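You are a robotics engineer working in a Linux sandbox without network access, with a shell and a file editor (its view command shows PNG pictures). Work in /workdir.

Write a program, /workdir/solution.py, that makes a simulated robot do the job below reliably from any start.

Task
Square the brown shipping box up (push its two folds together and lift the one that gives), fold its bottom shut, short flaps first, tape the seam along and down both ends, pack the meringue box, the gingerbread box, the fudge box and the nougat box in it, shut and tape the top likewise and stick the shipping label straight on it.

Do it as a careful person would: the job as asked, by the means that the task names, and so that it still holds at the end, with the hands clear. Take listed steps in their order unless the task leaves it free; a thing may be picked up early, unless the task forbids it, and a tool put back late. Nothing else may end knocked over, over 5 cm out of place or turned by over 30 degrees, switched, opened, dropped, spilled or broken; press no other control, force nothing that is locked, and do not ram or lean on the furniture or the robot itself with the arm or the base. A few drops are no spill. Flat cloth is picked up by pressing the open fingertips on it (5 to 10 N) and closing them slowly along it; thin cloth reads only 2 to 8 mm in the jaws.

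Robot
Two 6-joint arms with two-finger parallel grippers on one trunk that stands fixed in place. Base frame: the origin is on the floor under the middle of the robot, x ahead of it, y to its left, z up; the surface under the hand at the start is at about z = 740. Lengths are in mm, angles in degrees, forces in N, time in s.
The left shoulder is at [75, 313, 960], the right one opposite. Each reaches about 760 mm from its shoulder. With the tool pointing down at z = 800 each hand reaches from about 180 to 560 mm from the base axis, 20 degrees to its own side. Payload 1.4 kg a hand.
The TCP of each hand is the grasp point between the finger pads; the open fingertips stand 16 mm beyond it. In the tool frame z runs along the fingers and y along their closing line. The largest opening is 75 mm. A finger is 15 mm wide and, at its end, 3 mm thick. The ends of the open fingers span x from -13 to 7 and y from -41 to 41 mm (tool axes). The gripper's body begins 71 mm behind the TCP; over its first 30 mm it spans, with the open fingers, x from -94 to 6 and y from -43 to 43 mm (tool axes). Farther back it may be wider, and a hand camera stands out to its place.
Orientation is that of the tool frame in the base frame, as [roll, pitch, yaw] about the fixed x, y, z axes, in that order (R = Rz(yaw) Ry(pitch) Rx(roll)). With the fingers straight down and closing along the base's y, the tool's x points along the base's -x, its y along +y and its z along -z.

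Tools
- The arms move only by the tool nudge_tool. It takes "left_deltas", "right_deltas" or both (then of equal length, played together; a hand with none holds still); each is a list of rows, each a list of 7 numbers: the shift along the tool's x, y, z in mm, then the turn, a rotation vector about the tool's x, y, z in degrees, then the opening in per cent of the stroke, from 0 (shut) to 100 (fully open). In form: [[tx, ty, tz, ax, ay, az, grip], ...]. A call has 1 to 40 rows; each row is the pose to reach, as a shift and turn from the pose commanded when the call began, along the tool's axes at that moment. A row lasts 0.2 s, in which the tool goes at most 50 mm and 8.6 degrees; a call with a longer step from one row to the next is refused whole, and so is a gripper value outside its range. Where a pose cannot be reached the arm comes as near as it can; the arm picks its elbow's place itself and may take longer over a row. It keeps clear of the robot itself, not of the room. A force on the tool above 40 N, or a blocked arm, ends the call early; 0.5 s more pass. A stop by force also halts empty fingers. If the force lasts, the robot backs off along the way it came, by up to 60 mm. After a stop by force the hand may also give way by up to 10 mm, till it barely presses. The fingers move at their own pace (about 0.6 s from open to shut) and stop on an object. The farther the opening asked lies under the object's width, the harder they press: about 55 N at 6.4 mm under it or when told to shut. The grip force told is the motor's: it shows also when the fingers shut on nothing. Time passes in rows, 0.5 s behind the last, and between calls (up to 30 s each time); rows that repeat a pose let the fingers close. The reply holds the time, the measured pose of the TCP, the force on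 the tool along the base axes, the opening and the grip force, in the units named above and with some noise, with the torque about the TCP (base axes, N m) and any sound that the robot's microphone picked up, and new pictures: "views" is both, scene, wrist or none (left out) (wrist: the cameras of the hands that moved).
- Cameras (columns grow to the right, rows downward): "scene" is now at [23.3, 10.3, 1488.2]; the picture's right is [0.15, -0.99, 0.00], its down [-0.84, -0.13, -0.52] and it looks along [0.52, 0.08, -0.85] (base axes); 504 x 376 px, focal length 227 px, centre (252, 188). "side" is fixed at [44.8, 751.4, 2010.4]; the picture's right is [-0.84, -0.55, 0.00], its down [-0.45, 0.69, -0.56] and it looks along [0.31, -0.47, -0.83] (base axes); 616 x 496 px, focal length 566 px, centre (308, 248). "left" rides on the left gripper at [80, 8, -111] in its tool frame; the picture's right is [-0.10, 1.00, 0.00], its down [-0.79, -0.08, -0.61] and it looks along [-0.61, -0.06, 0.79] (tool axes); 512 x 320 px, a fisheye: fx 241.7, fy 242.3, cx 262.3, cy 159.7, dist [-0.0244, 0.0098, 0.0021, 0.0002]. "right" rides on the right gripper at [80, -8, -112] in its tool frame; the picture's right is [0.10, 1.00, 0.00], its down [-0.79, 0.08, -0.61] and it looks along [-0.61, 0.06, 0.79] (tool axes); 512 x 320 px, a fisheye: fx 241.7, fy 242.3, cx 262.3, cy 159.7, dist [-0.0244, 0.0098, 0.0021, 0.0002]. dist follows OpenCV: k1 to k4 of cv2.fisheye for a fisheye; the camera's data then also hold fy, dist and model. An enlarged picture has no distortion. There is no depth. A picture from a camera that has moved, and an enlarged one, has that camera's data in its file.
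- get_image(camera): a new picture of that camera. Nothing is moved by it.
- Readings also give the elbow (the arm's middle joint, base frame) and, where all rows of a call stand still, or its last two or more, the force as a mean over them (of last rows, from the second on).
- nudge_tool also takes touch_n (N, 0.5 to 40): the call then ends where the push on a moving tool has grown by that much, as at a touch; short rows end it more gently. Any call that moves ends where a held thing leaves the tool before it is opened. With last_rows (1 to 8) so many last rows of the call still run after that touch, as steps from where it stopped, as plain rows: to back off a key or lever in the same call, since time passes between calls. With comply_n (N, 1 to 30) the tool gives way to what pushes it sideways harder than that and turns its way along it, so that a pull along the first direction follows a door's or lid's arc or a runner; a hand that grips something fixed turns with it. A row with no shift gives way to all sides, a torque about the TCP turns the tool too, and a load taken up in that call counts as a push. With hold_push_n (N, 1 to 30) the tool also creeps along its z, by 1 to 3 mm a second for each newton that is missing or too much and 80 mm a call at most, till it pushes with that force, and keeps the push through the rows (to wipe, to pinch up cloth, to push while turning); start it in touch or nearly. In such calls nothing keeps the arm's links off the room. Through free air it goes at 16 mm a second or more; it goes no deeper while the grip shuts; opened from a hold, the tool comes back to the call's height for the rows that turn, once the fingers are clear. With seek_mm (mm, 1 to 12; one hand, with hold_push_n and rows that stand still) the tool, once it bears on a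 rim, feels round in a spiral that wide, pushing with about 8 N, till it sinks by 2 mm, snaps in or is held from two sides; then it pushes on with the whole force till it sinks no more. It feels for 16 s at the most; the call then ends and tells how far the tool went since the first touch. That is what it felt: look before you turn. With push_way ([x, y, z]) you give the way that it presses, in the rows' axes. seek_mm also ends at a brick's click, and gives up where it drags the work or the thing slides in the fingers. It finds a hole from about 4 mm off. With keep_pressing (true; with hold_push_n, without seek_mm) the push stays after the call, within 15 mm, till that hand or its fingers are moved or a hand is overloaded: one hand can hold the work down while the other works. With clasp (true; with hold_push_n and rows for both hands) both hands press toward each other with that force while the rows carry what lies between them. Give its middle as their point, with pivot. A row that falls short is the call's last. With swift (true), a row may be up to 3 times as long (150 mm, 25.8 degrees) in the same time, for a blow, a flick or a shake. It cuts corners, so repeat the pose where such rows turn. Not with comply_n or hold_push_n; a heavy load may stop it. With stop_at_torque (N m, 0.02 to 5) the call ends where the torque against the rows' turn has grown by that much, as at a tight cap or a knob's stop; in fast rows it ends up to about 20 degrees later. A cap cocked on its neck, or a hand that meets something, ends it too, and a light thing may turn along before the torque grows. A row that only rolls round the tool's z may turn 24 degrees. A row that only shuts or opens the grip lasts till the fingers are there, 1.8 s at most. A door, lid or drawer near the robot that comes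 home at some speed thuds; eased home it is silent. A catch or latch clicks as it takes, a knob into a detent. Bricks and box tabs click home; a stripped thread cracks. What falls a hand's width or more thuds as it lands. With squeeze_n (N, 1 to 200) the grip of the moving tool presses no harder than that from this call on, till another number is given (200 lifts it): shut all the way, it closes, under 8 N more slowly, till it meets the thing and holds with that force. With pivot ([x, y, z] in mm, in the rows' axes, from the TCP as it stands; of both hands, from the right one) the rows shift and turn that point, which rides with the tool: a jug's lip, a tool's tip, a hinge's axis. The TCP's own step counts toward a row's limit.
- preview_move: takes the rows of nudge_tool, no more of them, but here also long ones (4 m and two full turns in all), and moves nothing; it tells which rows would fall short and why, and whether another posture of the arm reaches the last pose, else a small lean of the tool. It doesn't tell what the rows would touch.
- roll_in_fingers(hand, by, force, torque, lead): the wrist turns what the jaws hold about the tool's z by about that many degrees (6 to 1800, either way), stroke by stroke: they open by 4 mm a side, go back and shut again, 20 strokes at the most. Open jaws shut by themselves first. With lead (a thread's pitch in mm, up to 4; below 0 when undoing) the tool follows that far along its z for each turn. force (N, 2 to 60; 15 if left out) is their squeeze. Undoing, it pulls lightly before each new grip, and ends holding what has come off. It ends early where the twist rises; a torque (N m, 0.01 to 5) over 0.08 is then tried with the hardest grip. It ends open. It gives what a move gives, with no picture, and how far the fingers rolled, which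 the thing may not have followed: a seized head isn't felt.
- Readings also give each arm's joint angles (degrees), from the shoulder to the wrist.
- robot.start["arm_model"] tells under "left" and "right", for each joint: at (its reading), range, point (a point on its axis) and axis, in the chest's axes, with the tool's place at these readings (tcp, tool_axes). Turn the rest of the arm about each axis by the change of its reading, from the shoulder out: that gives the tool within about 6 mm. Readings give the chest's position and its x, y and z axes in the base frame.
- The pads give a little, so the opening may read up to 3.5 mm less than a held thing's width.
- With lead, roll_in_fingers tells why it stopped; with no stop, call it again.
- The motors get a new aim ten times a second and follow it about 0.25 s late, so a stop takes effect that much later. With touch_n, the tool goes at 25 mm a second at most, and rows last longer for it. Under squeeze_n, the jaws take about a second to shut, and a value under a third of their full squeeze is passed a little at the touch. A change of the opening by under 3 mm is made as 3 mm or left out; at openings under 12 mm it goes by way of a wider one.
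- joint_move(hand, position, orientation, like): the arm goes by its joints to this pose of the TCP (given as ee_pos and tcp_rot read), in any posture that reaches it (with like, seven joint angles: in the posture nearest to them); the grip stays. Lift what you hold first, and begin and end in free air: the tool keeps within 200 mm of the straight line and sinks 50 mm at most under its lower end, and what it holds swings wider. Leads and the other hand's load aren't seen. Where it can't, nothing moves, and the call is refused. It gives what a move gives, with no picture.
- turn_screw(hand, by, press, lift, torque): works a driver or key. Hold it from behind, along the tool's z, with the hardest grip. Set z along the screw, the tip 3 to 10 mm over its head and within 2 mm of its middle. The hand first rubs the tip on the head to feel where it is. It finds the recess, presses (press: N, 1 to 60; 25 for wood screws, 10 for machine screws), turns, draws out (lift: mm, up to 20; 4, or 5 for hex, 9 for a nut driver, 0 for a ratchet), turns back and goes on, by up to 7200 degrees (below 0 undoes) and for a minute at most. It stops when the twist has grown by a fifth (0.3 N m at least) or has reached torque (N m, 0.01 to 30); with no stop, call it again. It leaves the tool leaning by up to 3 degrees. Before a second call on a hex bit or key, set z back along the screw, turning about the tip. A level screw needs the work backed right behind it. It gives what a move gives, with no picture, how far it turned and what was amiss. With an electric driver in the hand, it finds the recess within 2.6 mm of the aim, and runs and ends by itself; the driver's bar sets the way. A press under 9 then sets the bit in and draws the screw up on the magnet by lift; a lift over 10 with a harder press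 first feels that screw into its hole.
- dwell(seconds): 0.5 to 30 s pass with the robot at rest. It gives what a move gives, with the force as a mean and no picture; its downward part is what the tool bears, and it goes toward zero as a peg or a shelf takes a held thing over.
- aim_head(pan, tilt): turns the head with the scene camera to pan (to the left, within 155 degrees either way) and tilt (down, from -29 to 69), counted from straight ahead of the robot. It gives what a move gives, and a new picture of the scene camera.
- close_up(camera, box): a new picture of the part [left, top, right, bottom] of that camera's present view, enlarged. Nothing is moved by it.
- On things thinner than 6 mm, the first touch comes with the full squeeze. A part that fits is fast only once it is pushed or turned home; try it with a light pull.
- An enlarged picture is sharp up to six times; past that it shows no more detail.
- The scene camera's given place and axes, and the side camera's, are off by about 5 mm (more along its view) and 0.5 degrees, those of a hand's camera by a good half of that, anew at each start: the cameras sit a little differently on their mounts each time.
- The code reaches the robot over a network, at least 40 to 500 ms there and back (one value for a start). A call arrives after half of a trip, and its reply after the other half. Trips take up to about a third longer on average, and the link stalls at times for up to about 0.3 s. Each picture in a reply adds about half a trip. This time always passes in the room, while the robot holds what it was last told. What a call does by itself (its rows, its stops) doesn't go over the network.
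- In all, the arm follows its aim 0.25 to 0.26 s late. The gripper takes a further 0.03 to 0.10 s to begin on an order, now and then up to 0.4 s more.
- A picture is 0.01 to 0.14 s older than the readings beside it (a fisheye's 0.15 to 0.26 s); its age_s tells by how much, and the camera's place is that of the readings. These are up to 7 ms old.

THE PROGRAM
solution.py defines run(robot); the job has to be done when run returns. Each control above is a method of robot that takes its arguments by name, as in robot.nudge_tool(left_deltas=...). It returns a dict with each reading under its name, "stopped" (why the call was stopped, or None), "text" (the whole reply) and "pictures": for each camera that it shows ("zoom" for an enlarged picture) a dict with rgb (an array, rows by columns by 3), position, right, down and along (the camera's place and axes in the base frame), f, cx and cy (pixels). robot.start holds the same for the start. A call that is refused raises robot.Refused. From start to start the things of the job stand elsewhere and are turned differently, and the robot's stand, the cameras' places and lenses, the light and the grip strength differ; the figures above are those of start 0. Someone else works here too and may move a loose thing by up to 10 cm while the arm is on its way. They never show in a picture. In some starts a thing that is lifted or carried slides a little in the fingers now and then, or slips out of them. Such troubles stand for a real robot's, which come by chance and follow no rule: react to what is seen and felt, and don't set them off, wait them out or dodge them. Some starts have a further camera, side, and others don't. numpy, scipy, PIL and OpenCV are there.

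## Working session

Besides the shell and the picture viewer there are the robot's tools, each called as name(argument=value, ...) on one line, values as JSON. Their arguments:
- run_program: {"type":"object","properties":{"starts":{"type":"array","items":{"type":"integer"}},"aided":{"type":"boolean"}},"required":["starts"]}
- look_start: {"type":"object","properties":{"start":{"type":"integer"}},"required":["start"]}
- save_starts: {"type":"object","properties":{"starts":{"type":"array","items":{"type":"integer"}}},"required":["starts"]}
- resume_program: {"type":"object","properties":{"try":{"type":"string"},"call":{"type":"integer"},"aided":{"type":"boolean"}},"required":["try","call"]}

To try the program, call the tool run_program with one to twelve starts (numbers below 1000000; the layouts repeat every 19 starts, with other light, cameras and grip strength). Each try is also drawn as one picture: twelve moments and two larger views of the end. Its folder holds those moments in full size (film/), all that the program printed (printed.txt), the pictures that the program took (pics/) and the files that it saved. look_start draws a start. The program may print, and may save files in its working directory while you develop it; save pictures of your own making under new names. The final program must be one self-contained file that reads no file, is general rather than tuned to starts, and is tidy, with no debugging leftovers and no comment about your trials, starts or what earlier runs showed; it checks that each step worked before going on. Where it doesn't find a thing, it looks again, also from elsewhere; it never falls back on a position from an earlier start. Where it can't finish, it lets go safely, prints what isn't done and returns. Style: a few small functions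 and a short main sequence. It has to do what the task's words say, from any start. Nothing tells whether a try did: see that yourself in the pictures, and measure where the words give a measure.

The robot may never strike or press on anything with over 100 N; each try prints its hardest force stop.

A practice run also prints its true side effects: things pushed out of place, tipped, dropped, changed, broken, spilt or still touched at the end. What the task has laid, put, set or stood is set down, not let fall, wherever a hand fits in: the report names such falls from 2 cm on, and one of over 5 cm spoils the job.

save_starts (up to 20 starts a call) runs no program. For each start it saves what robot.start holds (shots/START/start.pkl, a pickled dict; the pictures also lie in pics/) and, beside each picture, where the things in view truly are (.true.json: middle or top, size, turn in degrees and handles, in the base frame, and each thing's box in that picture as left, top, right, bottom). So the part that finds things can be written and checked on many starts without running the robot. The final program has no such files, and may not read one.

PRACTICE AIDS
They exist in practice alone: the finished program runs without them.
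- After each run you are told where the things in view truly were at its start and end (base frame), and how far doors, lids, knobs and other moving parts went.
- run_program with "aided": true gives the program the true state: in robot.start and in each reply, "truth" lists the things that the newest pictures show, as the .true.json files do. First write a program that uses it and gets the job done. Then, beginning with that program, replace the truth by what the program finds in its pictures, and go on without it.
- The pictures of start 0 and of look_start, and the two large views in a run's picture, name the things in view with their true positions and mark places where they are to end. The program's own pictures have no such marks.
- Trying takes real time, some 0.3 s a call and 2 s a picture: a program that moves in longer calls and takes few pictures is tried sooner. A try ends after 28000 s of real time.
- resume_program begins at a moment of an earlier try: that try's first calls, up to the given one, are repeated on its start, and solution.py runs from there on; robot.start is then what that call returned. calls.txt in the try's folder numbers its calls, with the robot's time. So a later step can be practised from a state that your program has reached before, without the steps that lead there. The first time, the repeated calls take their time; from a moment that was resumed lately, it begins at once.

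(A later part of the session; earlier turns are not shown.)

```bash
cd /workdir && cat src/c_robot.py
```

```text
# ---------------------------------------------------------------- the arms

JOINTS = [0, 1, 3, 4, 5, 6]                           # the readings that belong to real joints
STIFFNESS = np.radians([80, 80, 80, 12, 12, 12]) * 1000  # N mm per degree
FRICTION = np.array([0.3, 0.9, 0.9, 0.9, 0.9, 0.7])   # degrees by which a joint trails its command
HOME = np.array([0.0, 0, 90, 0, 90, 0])               # upper arm upright, hand straight ahead
PARKED = np.array([-42.0, 0, 95, 75, 90, 0])
SHOWN = np.array([[26, 54, 48, 79, 90, 35], [-17, 40, 66, 75, 38, -102], [-27, 36, 70, 67, 42, 16],
                  [-39, 6, 125, 54, 45, 1], [1, 1, 103, 76, 90, 44], [8, -23, 131, 43, 36, -66],
                  [6, -43, 159, 13, 36, -87], [44, -10, 153, -38, 56, -68], [24, 21, 115, -27, 39, -56],
                  [20, 30, 90, 35, 50, -30]], float)   # postures in which the head sees both fingertips
TIP = 16.0                                            # a hand's frame lies this far beyond the TCP
FREE = np.zeros(3)
OTHER = {"left": "right", "right": "left"}
ROOM = [block(np.eye(4), (100, -900, 0), (1000, 900, TABLE + 75)),   # what lies on the table, and the easel behind
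        block(shift(630, 0, TABLE) @ turn(Y, 30), (0, -450, 0), (300, 450, 300))]
TRUNK = [block(np.eye(4), (-100, -420, 0), (115, 420, 830)), block(np.eye(4), (-40, -35, 0), (30, 35, 1600))]


class Miss(Exception):
    """A step didn't work."""


def check(condition, trouble):
    if not condition:
        raise Miss(trouble)


def hand(tip, toward=0, pitch=90, roll=0, lean=0):
    """A hand frame whose fingers point along this heading and so far down, leaning to the right.

    Unrolled, the camera is below the hand; a roll of 90 takes it to the left.
    """
    return frame(tip) @ turn(Z, toward) @ turn(X, lean) @ turn(Y, 90 + pitch) @ turn(Z, roll)


def hand_blocks(T, opening=75):
    """The room that a hand takes up."""
    side = opening / 2
    return [block(T, low, high) for low, high in (
        ((-30, -side - 8, -35), (6, side + 8, 0)), ((-65, -side - 18, -60), (6, side + 18, -35)),
        ((-100, -side - 42, -125), (8, side + 42, -60)), ((-80, -36, -250), (0, 36, -125)),
        ((0, -25, -160), (112, 25, -105)))]


def hand_balls(opening):
    """Balls (x, y, z, radius) that cover a hand."""
    finger = np.array([(0, 1, -4, 5), (-6, 3, -20, 9), (0, 5, -38, 7), (-31, 5, -39, 8), (-45, 8, -55, 10),
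                       (-4, 12, -72, 11), (-85, 10, -82, 14)]) + (0, opening / 2, 0, 0)
    side = np.vstack([finger, (-80, 30, -105, 18), (-45, 30, -105, 18), (-10, 30, -105, 18)])
    return np.vstack([side, side * (1, -1, 1, 1), (-45, 0, -140, 40), (25, 0, -150, 10), (50, 0, -145, 10),
                      (88, 0, -130, 26)])


def carried(T, balls):
    return np.c_[at(T, balls[:, :3]), balls[:, 3]]


def clearance(balls, blocks):
    """The least gap between balls and blocks; below 0 where they overlap."""
    gaps = [np.inf]
    for T, half in blocks:
        d = np.abs((balls[:, :3] - T[:3, 3]) @ T[:3, :3]) - half
        gaps.append((np.linalg.norm(np.maximum(d, 0), axis=1) + np.minimum(d.max(1), 0) - balls[:, 3]).min())
    return min(gaps)


def easiest(options, trouble):
    """The earliest of the options that gives about as little trouble as any."""
    best = (np.inf, None)
    for i, option in enumerate(options):
        if best[0] > 8 * i / len(options):
            best = min(best, (trouble(option) + 8 * i / len(options), i))
    log("easiest", options[best[1]], round(best[0], 1))
    return options[best[1]]


class Arm:
    """One arm: its geometry, how far it truly is from its readings, and what it was last told."""

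    def __init__(self, start, side):
        model, chest = start["arm_model"][side], np.array(start["chest position"])
        self.zero, self.limits = np.array(model["at"])[JOINTS], (np.array(model["range"])[JOINTS] + (1, -1)).T
        self.pivots, self.axes = np.array(model["point"])[JOINTS] + chest, unit(np.array(model["axis"])[JOINTS])
        self.tool = aim(model["tcp"] + chest, *np.array(model["tool_axes"])[[2, 0]])
        self.home = self.chain(HOME)
        self.error = np.zeros(9)                      # joint offsets and a shift of the shoulder
        self.read = self.goal = self.told = np.array(start[side + "_joint angles"])[JOINTS]
        self.lead, self.bias = np.zeros(6), np.zeros(6)
        self.push, self.trim, self.grip = np.zeros(3), np.zeros(3), 100.0
        self.camera = moved(inv(self.chain(self.read)[0]), start["pictures"][side])
        self.hold()

    def hold(self, name=None, grasp=np.eye(4), balls=(), load=(FREE, 0), point=FREE):
        """Note what the hand holds, and in which grasp.

        In the thing's frame, balls cover it, load is its middle and weight, and point where it pushes.
        """
        self.thing, self.grasp, self.held = name, grasp, carried(inv(grasp), np.reshape(balls, (-1, 4)))
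        self.load, self.point = (at(inv(grasp), load[0]), load[1]), at(inv(grasp), point)

    def chain(self, q):
        """The TCP's frame, the joints' places and their axes, as the robot reckons them."""
        T, pivots, axes = np.eye(4), [], []
        for pivot, axis, angle in zip(self.pivots, self.axes, q - self.zero):
            pivots.append(at(T, pivot))
            axes.append(T[:3, :3] @ axis)
            T = T @ turn(axis, angle, pivot)
        return T @ self.tool, np.array(pivots), np.array(axes)

    def pose(self, q):
        """Where the hand truly is at these readings."""
        return frame(self.error[6:]) @ self.chain(q + self.error[:6])[0] @ shift(z=TIP)

    def jacobian(self, q, point):
        """How far a point of the hand moves for a degree of each joint."""
        T, pivots, axes = self.chain(q + self.error[:6])
        return np.radians(np.cross(axes, at(T, TIP * Z + point) - pivots)).T

    def solve(self, T):
        """The readings that put the hand at T, and by how much T lies beyond the arm's length."""
        home, (base, shoulder, elbow, pitch, yaw, roll), axes = self.home
        motion, hand_way = frame(-self.error[6:]) @ T @ inv(home @ shift(z=TIP)), axes[0, 2]
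        wrist = at(motion, (yaw[0], roll[1], roll[2])) - base
        down, left, spin = Rotation.from_matrix((turn(Z, -heading(wrist)) @ motion)[:3, :3]).as_euler("YZX", True)
        upper, fore, span = (complex(v[0], v[2]) for v in (
            elbow - shoulder, pitch - elbow, (np.hypot(*wrist[:2]), 0, wrist[2]) + base - shoulder
            - (yaw - pitch)[0] * np.array([cos(down), 0, -sin(down)])))
        bend = np.arccos(np.clip((abs(span) ** 2 - abs(upper) ** 2 - abs(fore) ** 2) / abs(2 * upper * fore), -1, 1))
        first = np.angle((abs(upper) + abs(fore) * np.exp(-1j * bend)) * upper / span, True)
        second = np.degrees(bend) + np.angle(fore / upper, True)
        q = HOME + (hand_way * heading(wrist), first, second, down - first - second, -hand_way * left, hand_way * spin)
        return q - self.error[:6], max(abs(span) - abs(upper) - abs(fore) + 4, 0)

    def strain(self, path):
        """How ill a list of poses suits the arm: 0 if all are easy, over 14 if one can't be reached."""
        worst = 0
        for T in np.reshape(path, (-1, 4, 4)):
            q, beyond = self.solve(T)
            room = np.minimum(q - self.limits[0], self.limits[1] - q).min()
            gap = clearance(carried(T, np.array([(0, 0, -186, 85), (85, 0, -130, 40)])), TRUNK)
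            worst = max(worst, beyond + max(13 - room, 0) + max(-gap, 0))
        return worst

    def give(self, q):
        """How far the soft joints must be told beyond q to bear the load and push as wanted."""
        middle, weight = self.load
        return np.degrees(self.push @ self.jacobian(q, self.point) + weight * self.jacobian(q, middle)[2]) / STIFFNESS

    def firmer(self, most):
        """The push, up to most, that takes up the better part of what the tip lags behind its goal."""
        J = self.jacobian(self.goal, self.point)
        softness = J * np.degrees(1 / STIFFNESS) @ J.T + np.eye(3)
        push = self.push + 0.8 * np.linalg.solve(softness, at(self.pose(self.goal) - self.pose(self.read), self.point))
        return push * min(1, most / np.linalg.norm(push))

    def catch_up(self, force, most):
        """Trim the push, up to most, by what the tip lags behind its goal across the force; returns that lag."""
        J = self.jacobian(self.goal, self.point)
        across = np.eye(3) - np.outer(force, force) / (force @ force + 1e-9)
        lag = across @ at(self.pose(self.goal) - self.pose(self.read), self.point)
        self.trim = across @ (self.trim + 0.7 * np.linalg.solve(J * np.degrees(1 / STIFFNESS) @ J.T + np.eye(3), lag))
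        self.trim *= min(1, most / (np.linalg.norm(self.trim) + 1e-9))
        return np.linalg.norm(lag)

    def command(self, q):
        """The command that brings the arm to q, ahead of it by the joints' friction."""
        self.lead, self.goal = np.clip(self.lead + 6 * (q - self.goal), -FRICTION, FRICTION), q
        return np.clip(q + self.lead + self.bias + self.give(q), *self.limits)

    def balls(self, q):
        T, pivots, _ = self.chain(q + self.error[:6])
        links = np.vstack([np.linspace(pivots[1:3], pivots[2:4], 7).reshape(-1, 3), pivots[4:]])
        own = carried(T @ shift(z=TIP), np.vstack([hand_balls(0.75 * self.grip), self.held]))
        return carried(frame(self.error[6:]), np.vstack([np.c_[links, np.full(len(links), 44)], own]))

    def blocks(self):
        pivots = self.chain(self.read + self.error[:6])[1] + self.error[6:]
        links = [block(aim(a, b - a, X + Y), (-42, -42, -35), (42, 42, np.linalg.norm(b - a) + 35))
                 for a, b in zip(pivots[1:5], pivots[2:])]
        return links + hand_blocks(self.pose(self.read), 0.75 * self.grip)


class Rig:
    """The robot, moved by true poses of its fingertips."""

    def __init__(self, robot):
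        self.robot, self.last = robot, robot.start
        self.arms = {side: Arm(robot.start, side) for side in HANDS}
        self.camera, self.camera_error = robot.start["pictures"]["scene"], np.eye(4)
        self.places, self.things = {}, {}             # by name, a thing's frame and the blocks round it
        self.sounds = ""

    def remember(self, name, T, blocks):
        self.places[name], self.things[name] = T, placed(T, blocks)
        return T

    def around(self, *but):
        """The blocks round the things on the table."""
        return [b for name, blocks in self.things.items() if name not in but for b in blocks]

    def note(self, reply):
        self.last = reply
        self.sounds += "".join(line for line in reply["text"].splitlines() if "heard" in line)
        for side, arm in self.arms.items():
            arm.read = np.array(reply[side + "_joint angles"])[JOINTS]
        return reply

    def pose(self, side):
        return self.arms[side].pose(self.arms[side].read)

    def goal(self, side):
        return self.arms[side].pose(self.arms[side].goal)

    def opening(self, side):
        return self.last[side + "_opening"]

    def anchor(self, side):
        """Tell the arm to stay where it is, so that its command is known."""
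        arm = self.arms[side]
        q = arm.read
        T = arm.chain(q)[0]
        angles = Rotation.from_matrix(T[:3, :3]).as_euler("xyz", degrees=True)
        self.note(self.robot.joint_move(hand=side, position=T[:3, 3].tolist(), orientation=angles.tolist()))
        arm.told = arm.goal = q
        arm.lead, arm.bias, arm.push = np.zeros(6), np.zeros(6), np.zeros(3)

    def play(self, commands, **options):
        """Send equally long lists of joint commands as rows, split where a step is too long."""
        rows = {side: [] for side in commands}
        for step in zip(*commands.values()):
            ends = {side: ((rows[side] or [self.arms[side].told])[-1], q) for side, q in zip(commands, step)}
            size = max(np.max(np.array(apart(*map(self.arms[side].pose, pair))) / (46, 7.8))
                       for side, pair in ends.items())
            for side, (a, b) in ends.items():
                rows[side] += list(np.linspace(a, b, int(size) + 2)[1:])
        for first in range(0, len(rows[side]), 40):
            deltas = {}
            for side in rows:
                arm, part = self.arms[side], rows[side][first:first + 40]
                base = inv(arm.chain(arm.told)[0])
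                deltas[side + "_deltas"] = [[*D[:3, 3].tolist(), *rotvec(D).tolist(), arm.grip]
                                            for D in (base @ arm.chain(q)[0] for q in part)]
                arm.told = part[-1]
            reply = self.note(self.robot.nudge_tool(**deltas, **options))
            if reply["stopped"] or "short" in reply["text"]:
                log("STOP", reply["stopped"], [line for line in reply["text"].splitlines() if "short" in line])
                for side in rows:
                    self.anchor(side)
                return check(not reply["stopped"], reply["stopped"])

    def move(self, paths, speed=150, push=None):
        """Take the hands through their lists of poses, straight from one to the next, at speed mm/s.

        push gives for a hand the force that its tip is to exert by the end of the first leg.
        """
        paths = {side: [self.goal(side), *np.reshape(path, (-1, 4, 4))] for side, path in paths.items()}
        commands = {side: [] for side in paths}
        for leg in zip(*(zip(path, path[1:]) for path in paths.values())):
            size = max(max(far, 5 * angle) for far, angle in (apart(*ends) for ends in leg))
            count = max(int(size / (0.2 * speed)) + 1, 4 if push else 1)
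            for side, ends in zip(paths, leg):
                arm = self.arms[side]
                pushes = np.linspace(arm.push, (push or {}).get(side, arm.push), count + 1)
                for i in range(1, count + 1):
                    q, miss = arm.solve(between(*ends, i / count))
                    if miss > 2 or (q < arm.limits[0]).any() or (q > arm.limits[1]).any():
                        unreach(side, round(miss), q)
                    q = np.clip(q, *arm.limits)
                    arm.push = pushes[i]
                    commands[side].append(arm.command(q))
            push = None
        self.play(commands)

    def reach(self, poses, forces=None, most=6, within=3, speed=40):
        """Move to poses, pushing up to most newtons harder till the tips are within so many mm of them.

        forces gives for a hand the force with which it bears on the work: that way the work stops it.
        """
        forces = {side: np.array((forces or {}).get(side, FREE), float) for side in poses}
        for _ in range(4):
            self.move(poses, speed, {side: forces[side] + self.arms[side].trim for side in poses})
            if max([self.arms[side].catch_up(forces[side], most) for side in poses]) < within:
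                return True
        return False

    def ease(self, paths, speed=60):
        """Move, and stop pushing."""
        for side in paths:
            self.arms[side].trim = FREE
        self.move(paths, speed, dict.fromkeys(paths, FREE))

    def trouble(self, side, poses, blocks):
        """How ill these poses suit the arm, and how much too near to the blocks they take it."""
        arm = self.arms[side]
        gap = min(clearance(arm.balls(arm.solve(T)[0]), blocks) for T in poses)
        return arm.strain(poses) + max(12 - gap, 0)

    def swing(self, postures):
        """Take the arms to these joint angles, each joint at an even pace."""
        count = int(max(np.abs(q - self.arms[side].goal).max() for side, q in postures.items()) / 6) + 1
        steps = {side: np.linspace(self.arms[side].goal, q, count + 1)[1:] for side, q in postures.items()}
        self.play({side: [self.arms[side].command(q) for q in steps[side]] for side in steps})

    def route(self, side, end):
        """Joint angles on the way to end that keep clear of the things, the other arm and the trunk."""
        arm, other = self.arms[side], self.arms[OTHER[side]]
        blocks, others = ROOM + self.around(), other.balls(other.goal)

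        def gap(q):
            balls = arm.balls(q)
            to_other = np.linalg.norm(balls[:, None, :3] - others[:, :3], axis=2) - balls[:, 3:] - others[:, 3]
            return min(clearance(balls, blocks), to_other.min() - 10, clearance(balls[13:], TRUNK) - 5)

        def steps(vias):
            stops = [arm.goal, *vias, end]
            return np.vstack([np.linspace(a, b, int(np.abs(b - a).max() / 5) + 2)[1:] for a, b in zip(stops, stops[1:])])

        def cost(vias):
            path = steps(vias)
            gone = np.cumsum(np.abs(np.diff(path, axis=0, prepend=[arm.goal]))[:, :4].max(1))
            wanted = np.minimum(30, np.minimum(first + gone, last + gone[-1] - gone)) - 3
            return sum(max(want - gap(q), 0) for want, q in zip(wanted, path)), len(path)

        first, last, random = gap(arm.goal), gap(end), np.random.default_rng(0)
        line, best = np.linspace(arm.goal, end, 6)[[1, 4]], ((np.inf, 0), None)
        for i in range(150):
            vias = line - 9 * i * np.array([0, 1, 0, -0.5, 0, 0]) if i < 5 else best[1] + random.normal(0, 7, (2, 6))
            vias = np.clip(vias, *arm.limits)
            best = min(best, (cost(vias), vias), key=lambda b: b[0][0] + b[0][1] / 4)
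            if best[0][0] < 4:
                break
        if i > 5: log("route", side, i, best[0], first, last)
        return steps(best[1])

    def travel(self, targets):
        """Take each hand in turn through free air to a pose, or to joint angles."""
        for side, target in targets.items():
            arm = self.arms[side]
            if np.ndim(target) == 2 and arm.strain(target) > 13: unreach(side, "travel", *arm.solve(target))
            end = np.clip(arm.solve(target)[0] if np.ndim(target) == 2 else target, *arm.limits)
            arm.push = arm.trim = FREE
            self.play({side: [arm.command(q) for q in self.route(side, end)]})

    def park(self, *sides):
        self.travel({side: PARKED for side in sides or HANDS if np.abs(self.arms[side].goal - PARKED).max() > 1})

    def withdraw(self):
        """Stop pushing, let go of all that isn't carried, lift the hands clear and park them."""
        for side, arm in self.arms.items():
            if np.abs(arm.goal - PARKED).max() > 1:
                self.anchor(side)
                if self.opening(side) < 8 and arm.thing != LABEL:
                    arm.hold()
                if not arm.thing:
                    self.grip({side: min(self.opening(side) + 12, 75)})
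                T = self.pose(side)
                self.ease({side: [shift(z=z) @ T @ shift(z=-z / 3 * (T[2, 2] > -0.7)) for z in (20, 130)]})
                self.park(side)

    def settle(self, *sides):
        """In free air, correct the commands till the hands stand where they should."""
        for _ in range(4):
            commands = {}
            for side in sides:
                arm = self.arms[side]
                miss = arm.goal - arm.read
                if apart(self.pose(side), self.goal(side))[0] > 1.5 or np.abs(miss).max() > 0.7:
                    off = np.abs(miss) > 0.15
                    lead = np.where(off, FRICTION * np.sign(miss), arm.lead)
                    q = arm.told + off * (miss + 0.8 * (lead - arm.lead) * (lead * arm.lead <= 0))
                    arm.lead, arm.bias = lead, q - arm.goal - lead - arm.give(arm.goal)
                    commands[side] = [np.clip(q, *arm.limits)] * 2
            if not commands:
                return
            self.play(commands)

    def grip(self, openings, squeeze=200):
        """Open or shut the fingers to so many millimetres."""
        for side, opening in openings.items():
            self.arms[side].grip = float(np.clip(opening / 0.75, 0, 100))
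        self.play({side: [self.arms[side].told] * 4 for side in openings}, squeeze_n=squeeze)

    def rest(self, seconds=0.6):
        self.note(self.robot.dwell(seconds=seconds))

    def look(self, point, radius, side=None):
        """A close-up of what lies within radius of a point, from the head or from the hand on one side."""
        point, error, view = np.array(point, float), self.camera_error, moved(self.camera_error, self.camera)
        if side:
            arm, tcp = self.arms[side], self.pose(side) @ shift(z=-TIP)
            error, view = tcp @ inv(arm.chain(arm.read)[0]), moved(tcp, arm.camera)
        size, pixel = np.array(view["rgb"].shape[1::-1]), project(view, point)
        half = np.minimum(size / size[1] * radius * scale(view, point), size / 2).astype(int)
        if side:
            off = (pixel - size / 2) / view["f"]
            pixel = size / 2 + view["f"] * unit(off) * np.arctan(np.linalg.norm(off))
        middle = np.clip(pixel, half, size - half).astype(int)
        reply = self.robot.close_up(camera=side or "scene", box=np.r_[middle - half, middle + half].tolist())
        return moved(error, reply["pictures"]["zoom"])

    def blocks(self):
        """The parts of the robot that may hide something from the head."""
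        return TRUNK[:1] + [b for arm in self.arms.values() for b in arm.blocks()]


# ---------------------------------------------------------------- calibration

def finger_corners(side, opening):
    """The corners of the last 36 mm of a finger in the hand's frame: four at its tip, then four behind."""
    section = np.array([[5, 0, 0], [-6, 0, 0], [5, 2.5, 0], [-6, 2, 0],
                        [5.5, 0, -36], [-37, 0, -36], [5.5, 9.5, -36], [-37, 9, -36]])
    return (section + (0, opening / 2, 0)) * (1, side, 1)


def finger_match(picture, corners, reach):
    """How well a dark finger with these corners fits, for every shift of up to reach pixels."""
    pixels = project(picture, corners)
    low = np.floor(pixels.min(0)).astype(int) - 8
    size = np.ceil(pixels.max(0)).astype(int) + 8 - low
    shape, root = np.zeros(size[::-1] * 3, np.uint8), np.ones(size[::-1], np.uint8)
    cv2.fillConvexPoly(shape, cv2.convexHull((((pixels - low) * 3 + 1) * 16).astype(np.int32)), 255, shift=4)
    cv2.fillConvexPoly(root, cv2.convexHull((pixels[4:] - low).astype(np.int32)), 0)
    shape = cv2.GaussianBlur(cv2.resize(shape, tuple(size), interpolation=cv2.INTER_AREA) / 255, (0, 0), 1)
    weight = np.clip(cv2.distanceTransform(root, cv2.DIST_L2, 3) / 8 - 0.5, 0, 1)
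    outline = (-np.dstack(np.gradient(shape)) * weight[..., None]).astype(np.float32)
    slope = np.dstack(np.gradient(cv2.GaussianBlur(np.log(picture["rgb"].max(2) + np.float32(10)), (0, 0), 0.8)))
    slope /= np.linalg.norm(slope, axis=2, keepdims=True) + 0.1
    window = cv2.warpAffine(slope, np.c_[np.eye(2), reach - low], tuple(size + 2 * reach))
    return cv2.matchTemplate(window, outline, cv2.TM_CCORR) / np.linalg.norm(outline, axis=2).sum()


def find_fingertips(picture, T, opening, reach, slack):
    """The pixels of both fingertips, sought within reach mm of the pose T; None if they don't show."""
    reach, slack = (int(mm * scale(picture, T[:3, 3])) for mm in (reach, slack))
    fingers = [at(T, finger_corners(side, opening)) for side in (-1, 1)]
    fits = [finger_match(picture, corners, reach + slack) for corners in fingers]
    both = sum(cv2.dilate(fit, np.ones((2 * slack + 1,) * 2)) for fit in fits)[slack:-slack, slack:-slack]
    u, v = cv2.minMaxLoc(cv2.GaussianBlur(both, (0, 0), 2))[3]
    peaks = [cv2.minMaxLoc(fit[v:v + 2 * slack + 1, u:u + 2 * slack + 1]) for fit in fits]
    if min(peak[1] for peak in peaks) < 0.33:
        return None
    return np.array([project(picture, corners[:4].mean(0)) + peak[3] + (u, v) - reach - slack
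                     for corners, peak in zip(fingers, peaks)])


def fit_arm(arm, views):
    """Find an arm's errors from (readings, opening, picture) views of its fingertips; True if they agree."""
    def misses(error):
        arm.error, found = error, []
        for q, opening, picture, pixels in seen:
            tips = at(arm.pose(q), [finger_corners(side, opening)[:4].mean(0) for side in (-1, 1)])
            miss = (project(picture, tips) - pixels) / scale(picture, tips[0])
            found += [miss.mean(0), (miss[0] - miss[1]) / 0.6]
        return np.concatenate(found + [error / (1, 1.5, 1.5, 4, 3, 3, 20, 10, 8)])

    for reach, slack in ((38, 5), (12, 3), (4, 2)):
        seen = [(q, opening, picture, find_fingertips(picture, arm.pose(q), opening, reach, slack))
                for q, opening, picture in views]
        seen = [view for view in seen if view[3] is not None]
        fit = least_squares(misses, arm.error, loss="soft_l1")
        arm.error = fit.x
    log("cal", len(seen), fit.fun[:-9].std(), fit.x)
    return len(seen) >= 6 and np.median(np.abs(fit.fun)) < 1.5


def show_fingers(rig, side):
    views = []
    for q in SHOWN:
        rig.swing({side: q})
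        rig.rest()
        views.append((rig.arms[side].read, rig.opening(side), rig.look(rig.pose(side)[:3, 3], 80)))
    rig.swing({side: PARKED})
    return views
```

```bash
cd /workdir && cat src/d_box.py src/e_square.py src/f_clasp.py src/g_flaps.py
```

```text
# ---------------------------------------------------------------- the box

# The box's frame: x along the seam, y across it, z out of the end that is worked on.
LONG, SHORT, DEEP, FLAP, CARD = 110.0, 80.0, 50.5, 80.5, 4.0
LID = DEEP + CARD / 2                                 # how far a shut end lies from the middle


def walls(skew=90):
    """The frames of front, right, back and left wall (y inward), with their half widths."""
    lean = SHORT * np.array([cos(skew), sin(skew), 0])
    return [(frame(-lean), LONG), (shift(LONG) @ turn(Z, skew), SHORT),
            (frame(lean) @ turn(Z, 180), LONG), (shift(-LONG) @ turn(Z, 180 + skew), SHORT)]


def flap_frame(wall, fold, end=1, skew=90):
    """The frame at a flap's crease: z toward its free edge, y out of its inner face."""
    W, _ = walls(skew)[wall]
    return W @ turn(Y, 90 - 90 * end) @ shift(0, -CARD / 2, DEEP - CARD * (wall % 2)) @ turn(X, -fold)


def flap_block(wall, fold, end=1, skew=90):
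    half = walls()[wall][1] - CARD
    return block(flap_frame(wall, fold, end, skew), (-half, -CARD / 2, 0), (half, CARD / 2, FLAP))


def box_blocks(near=(0,) * 4, far=(0,) * 4, skew=90):
    """The box's panels, with the flaps of its two ends folded by these angles."""
    panels = [block(W, (-half, -CARD, -DEEP + CARD * (i % 2)), (half, 0, DEEP - CARD * (i % 2)))
              for i, (W, half) in enumerate(walls(skew))]
    return panels + [flap_block(i, folds[i], end, skew) for end, folds in ((1, near), (-1, far)) for i in range(4)]



# ---------------------------------------------------------------- squaring up

# A bench frame lies on the table under the flat box: x away from the robot, y toward the left fold.
FOLD, SLOT, JAW = LONG + SHORT, LONG - SHORT, 37.5


def lying(skew):
    """The frame of the box in a bench frame under the middle of its front wall."""
    return aim((0, -SHORT * cos(skew), CARD + SHORT * sin(skew)), -X, -Y)


def find_flat(rig, bench, radius, spread):
    model = box_blocks(skew=3)
    mount = shift(y=SHORT) @ lying(3)
    T, fit = locate(Edges(rig.look(bench[:3, 3], radius)), block_edges(model), bench @ mount,
                    (spread[0], 0, spread[0], 0, spread[1], 0), model, rig.blocks())
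    log("flat", (T @ inv(mount))[:3, 3], fit)
    return T @ inv(mount)


def prise(rig, bench):
    """Spread the fingers in the slot between two flaps and lift, so that the folds leave their dead centre."""
    along = -68 if bench[0, 3] > 385 else 64
    pose = lambda y, z: bench @ hand((along, y, z), pitch=87)
    tip = lambda: at(inv(bench), rig.pose("left")[:3, 3])
    rig.move({"left": [pose(SLOT, 130), pose(SLOT, 30)]})
    drift = 0
    for y in SLOT + np.array([0, 2, -2, 4, -4, 1, -1, 6, -6]):
        rig.move({"left": pose(y - drift, 22)}, speed=40)
        rig.settle("left")
        rig.move({"left": pose(y - drift, 0)}, speed=30)
        rig.rest()
        log("hop", y, tip())
        if tip()[2] < 7.5:
            break
        drift += 0.7 * (tip()[1] - y)
    else:
        return
    y = tip()[1]
    rig.move({"left": pose(y, 5)})
    rig.grip({"left": 14})
    rig.move({"left": [pose(y, 50), pose(y + 5, 100)]}, speed=50)
    rig.rest(6)
    dev(rig, "lifted")
    rig.grip({"left": 0})
    for z in range(110, 190, 10):
        dev(rig, "z%d %.1f %.1f" % (z, rig.opening("left"), rig.last["left_gripper_force"]))
        if rig.last["left_gripper_force"] > 10:
            break
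        rig.move({"left": pose(y + 5, z)}, speed=50)
        rig.rest(3)
    rig.move({"left": pose(y + 60, 170)})


def erect(rig, bench, over=152):
    """Push the folds together, lift the right one and take it past square, since the card springs back."""
    def slide(skew):
        return 2 * SHORT * (1 - cos(min(skew, 85)))

    def stop(skew, pitch):
        tip = (-15, FOLD + 2 - slide(skew), np.interp(skew, (15, 30), (-3, 8)))
        return bench @ hand(tip, pitch=pitch, lean=-np.interp(skew, (20, 85, 115), (0, 33, 53)))

    def fork(skew, pitch):
        fold = np.array([-15, -SLOT - slide(skew) - 2 * SHORT * cos(skew), 2 * SHORT * sin(skew) + 2 * CARD])
        behind = np.interp(skew, (3, 90, 120, 152), (2, 3, 11, 24))
        return bench @ hand(fold - (0, behind, 15), pitch=pitch, lean=22) @ shift(y=20)

    pitches = (85, 78, 70, 62, 54, 92)
    a = rig.easiest("left", pitches, lambda pitch: [stop(skew, pitch) for skew in (3, 55, 115)])
    b = rig.easiest("right", pitches, lambda pitch: [fork(skew, pitch) for skew in (3, 90, over)])
    left = bench[:3, 1]
    out = {"left": frame(9 * left) @ stop(3, a), "right": frame(-9 * left) @ fork(3, b)}
    rig.grip({"left": 0, "right": 40})
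    rig.move({side: [shift(z=140) @ T, shift(z=25) @ T] for side, T in out.items()})
    rig.settle(*HANDS)
    rig.move({side: shift(z=-3) @ T for side, T in out.items()}, speed=40)
    rig.rest()
    dev(rig, "down")
    rig.move({"left": stop(3, a), "right": fork(3, b)}, push={"left": -4 * left - 2 * Z, "right": 4 * left})
    dev(rig, "squeeze")
    for skew, ahead, down in ((12, 4, 0), (25, 4, 0.5), (40, 4, 1), (55, 4, 1.5), (70, 4, 2), (85, 4, 3),
                              (100, 4, 4), (115, 3, 6)):
        rig.move({"left": stop(skew, a), "right": fork(skew, b)}, speed=60,
                 push={"left": -ahead * left, "right": ahead * left - down * Z})
        dev(rig, "th%d" % skew)
    rig.move({"right": fork(115, b)}, push={"right": left - 7 * Z})
    dev(rig, "top")
    rig.move({"left": [frame(30 * left) @ stop(115, a), frame(110 * left + 130 * Z) @ stop(100, a)]},
             push={"left": np.zeros(3)})
    dev(rig, "leftoff")
    for skew, down in ((125, 5), (140, 3), (over, 2.5)):
        rig.move({"right": fork(skew, b)}, speed=60, push={"right": 0.5 * left - down * Z})
        dev(rig, "th%d" % skew)
    rig.rest(18)
    dev(rig, "held")
    rig.move({"right": [fork(skew, b) for skew in (140, 125, 110)]}, speed=60, push={"right": np.zeros(3)})
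    dev(rig, "back")
    rig.move({"right": [fork(95, b), frame(40 * Z - 40 * left) @ fork(90, b)]}, speed=60)
    dev(rig, "free")

# ---------------------------------------------------------------- turning the box

# A seat is a level frame at the box's middle: y along the seam, x away from the robot.
WAYS = {"left": 1, "right": -1}
STANDING = aim((0, 0, 0), Z, -Y)


def upend(rig, hold, half, landing, sweep, roll):
    """Clasp the box between shut tips off its middle and lift it, so that it swings round under them.

    hold and landing are frames midway between the tips, which are half apart from them along y;
    sweep is how far the box's corners lie from there, and roll how far it rolls on over the edge that lands first.
    """
    def tips(T, tilt, gap=0):
        return {side: T @ shift(y=way * (half + CARD + 2 + gap)) @ turn(Y, tilt) @ hand((0, 0, 0), -45 * way, 0)
                for side, way in WAYS.items()}

    def carry(T, tilt, force, speed, height=None):
        T = T if height is None else shift(z=TABLE + height - T[2, 3]) @ T
        rig.move(tips(T, tilt), speed, {side: -way * force * T[:3, 1] for side, way in WAYS.items()})

    rig.grip(dict.fromkeys(HANDS, 0))
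    rig.travel({side: shift(z=70) @ T for side, T in tips(hold, 45, 35).items()})
    rig.move(tips(hold, 45, 20), 100)
    rig.settle(*HANDS)
    carry(hold, 45, 0, 40)
    carry(hold, 45, 7, 40)
    dev(rig, "clasp")
    above = landing @ shift(-roll)
    carry(between(hold, above, 0.3), 45, 7, 40, sweep - 25)
    dev(rig, "lift")
    carry(between(hold, above, 0.6), 45, 7, 25, sweep + 12)
    dev(rig, "lift2")
    rig.rest(2)
    carry(above, 72, 6, 40, sweep + 12)
    dev(rig, "turned")
    carry(between(above, landing, 0.2), 72, 6, 30, sweep - 3)
    carry(landing, 72, 6, 30, sweep - 3 - roll / 3)
    dev(rig, "lower")
    carry(shift(z=-6) @ landing, 72, 5, 30)
    dev(rig, "down")
    carry(shift(z=-3) @ landing, 72, 0, 60)
    rig.move(tips(landing, 72, 25), 60)
    rig.move({side: shift(z=70) @ T for side, T in tips(landing, 60, 60).items()})
    dev(rig, "free")


def turn_over(rig, seat, spot):
    """Turn the box end over end, from its open flaps onto its taped bottom."""
    across = turn(Z, -90)
    upend(rig, seat @ across @ shift(-25, 0, -37), SHORT, spot @ across @ shift(25, 0, 37), 167, 75)

# ---------------------------------------------------------------- the flaps

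OPEN, SHUT = (0,) * 4, (90,) * 4
FAR, NEAR, UPRIGHT = (2, 84, 22), (0, 84, 22), (0, 25, 62)   # pinches: the wall, how far left of its middle, how steep


def find_box(rig, seat, upper, lower, spread=(30, 12)):
    """The seat of the standing box, whose upper and lower flaps are folded by these angles."""
    edges, found = Edges(rig.look(seat[:3, 3] + 25 * Z, 200)), []
    for skew in (90, 86, 94):
        model = box_blocks(upper, lower, skew)
        T, fit = locate(edges, block_edges(model), seat @ STANDING, (spread[0], spread[0], 0, 0, 0, spread[1]),
                        model, rig.blocks())
        found.append((fit, skew, T @ inv(STANDING)))
        log("box", skew, T[:3, 3], round(heading(T[:3, 1]), 1), round(fit, 2))
    fit, _, seat = max(found, key=lambda f: f[0])
    if fit < 0.3:
        raise GiveUp("the box isn't as it should be")
    return seat


def box_room(seat, above=FLAP):
    return block(seat, (-SHORT - CARD, -LONG - CARD, -DEEP - FLAP), (SHORT + CARD, LONG + CARD, DEEP + above))


def fold(rig, seat, grips, angles, hold):
    """Fold two opposite flaps together, so that their pushes cancel, and hold them till the creases set.

    grips gives for each hand its wall, its place on the flap and its attitude.
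    """
    def hands(angle, gap=0):
        return {side: frame(at(seat @ STANDING @ flap_frame(wall, angle), (along, -CARD - gap, radius)))
                @ frame(axes=seat[:3, :3]) @ attitude for side, (wall, along, radius, attitude) in grips.items()}

    rig.grip(dict.fromkeys(HANDS, 0))
    rig.travel({side: shift(z=55) @ T for side, T in hands(0, 18).items()})
    rig.move(hands(0, 18), 100)
    rig.settle(*HANDS)
    dev(rig, "by")
    rig.move(hands(0), speed=40)
    for before, angle in zip(angles, angles[1:]):
        swivel = {side: turn(at(frame(axes=(seat @ STANDING @ flap_frame(wall, 0))[:3, :3]), X), before - angle)
                  for side, (wall, *_) in grips.items()}
        rig.move(hands(angle), speed=40, push={side: at(swivel[side], rig.arms[side].firmer(9)) for side in HANDS})
        if angle in (30, 90, 120): dev(rig, "f%d" % angle)
    rig.rest(hold)
    dev(rig, "held")
    rig.move(hands(angles[-1] - 40), speed=40, push=dict.fromkeys(HANDS, np.zeros(3)))
    rig.move({side: frame(way * 60 * seat[:3, 1] + 130 * Z) @ rig.goal(side) for side, way in WAYS.items()})
    dev(rig, "free")


def fold_short(rig, seat):
    fold(rig, seat, {"left": (3, 0, 58, hand((0, 0, 0), 0, 68, lean=-26)),
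                     "right": (1, 0, 58, hand((0, 0, 0), 0, 60, lean=26))}, (0,10,20,30,45,60,75,90,105,120,132,136), 15)


def pinching(seat, pinch, angle=0, out=0, above=0):
    """The left hand on a long flap that is folded by this angle."""
    wall, along, pitch = pinch
    return seat @ STANDING @ flap_frame(wall, angle) @ hand(((wall - 1) * (along + out), 0, 52 + above), 90 * wall, pitch)


def take_flap(rig, seat, pinch):
    rig.grip({"left": 36})
    rig.travel({"left": pinching(seat, pinch, 0, 15, 55)})
    rig.settle("left")
    rig.move({"left": pinching(seat, pinch)}, speed=50)
    rig.settle("left")
    rig.grip({"left": 0})
    dev(rig, "pinch %.1f" % rig.opening("left"))


def bend(rig, seat, pinch):
    """Take a long flap and roll it in as far as the arm allows; returns that angle."""
    take_flap(rig, seat, pinch)
    angle = next((a for a in range(78, 54, -4) if rig.arms["left"].strain(pinching(seat, pinch, a)) < 9), 54)
    rig.move({"left": [pinching(seat, pinch, a) for a in np.linspace(0, angle, 6)]}, speed=60, push={"left": -5 * Z})
    dev(rig, "bent")
    return angle


def leave_flap(rig, seat, pinch, angle):
    rig.ease({"left": pinching(seat, pinch, angle)})
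    rig.grip({"left": 26})
    off = pinching(seat, pinch, angle, 32, 12) if angle else pinching(seat, pinch, 0, 10, 25)
    rig.move({"left": [off, shift(z=55) @ pinching(seat, pinch, angle / 2, 35, 20)]}, speed=100)
    dev(rig, "out")


def drag(rig, seat, spot, pinch, angle):
    """Drag the box to a spot by its pinched flap, and let go."""
    rig.ease({"left": [shift(z=8) @ pinching(between(seat, spot, t), pinch, angle) for t in np.linspace(0, 1, 5)]}, 50)
    rig.reach({"left": pinching(spot, pinch, angle)}, most=4)
    dev(rig, "moved")
    leave_flap(rig, spot, pinch, angle)


def fold_long(rig, seat, spot):
    """Crease both long flaps and drag the box to its spot. The short ones would jam them, so they are kept down."""
    def presser(angle, gap=0):
        return seat @ hand(at(STANDING @ flap_frame(2, angle), (-10, -CARD - gap, 63)), 0, 55)

    holder, free = seat @ hand((-22, 0, DEEP - 4), 0, 60), np.zeros(3)
    rig.grip({"right": 75})
    rig.travel({"right": shift(z=25) @ holder @ shift(z=-100)})
    rig.move({"right": shift(z=10) @ holder @ shift(z=-40)})
    rig.settle("right")
    rig.reach({"right": holder})
    dev(rig, "hold")
    angle = bend(rig, seat, FAR)
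    rig.ease({"right": [shift(z=45) @ holder @ shift(z=-25), shift(z=20) @ presser(angle)]}, 120)
    rig.settle("right")
    rig.move({"right": presser(angle)}, speed=40)
    rig.move({"right": presser(angle), "left": pinching(seat, FAR, angle)}, push={"right": -7 * Z, "left": free})
    dev(rig, "over")
    leave_flap(rig, seat, FAR, angle)
    rig.move({"right": presser(90)}, speed=40, push={"right": -8 * Z})
    dev(rig, "flat")
    angle = bend(rig, seat, NEAR)
    rig.move({"right": [presser(70), presser(52, 5), presser(52, 5) @ shift(z=-80)]}, speed=60,
             push={"right": free})
    dev(rig, "rightoff")
    rig.rest(8)
    drag(rig, seat, spot, NEAR, 0.6 * angle)
```

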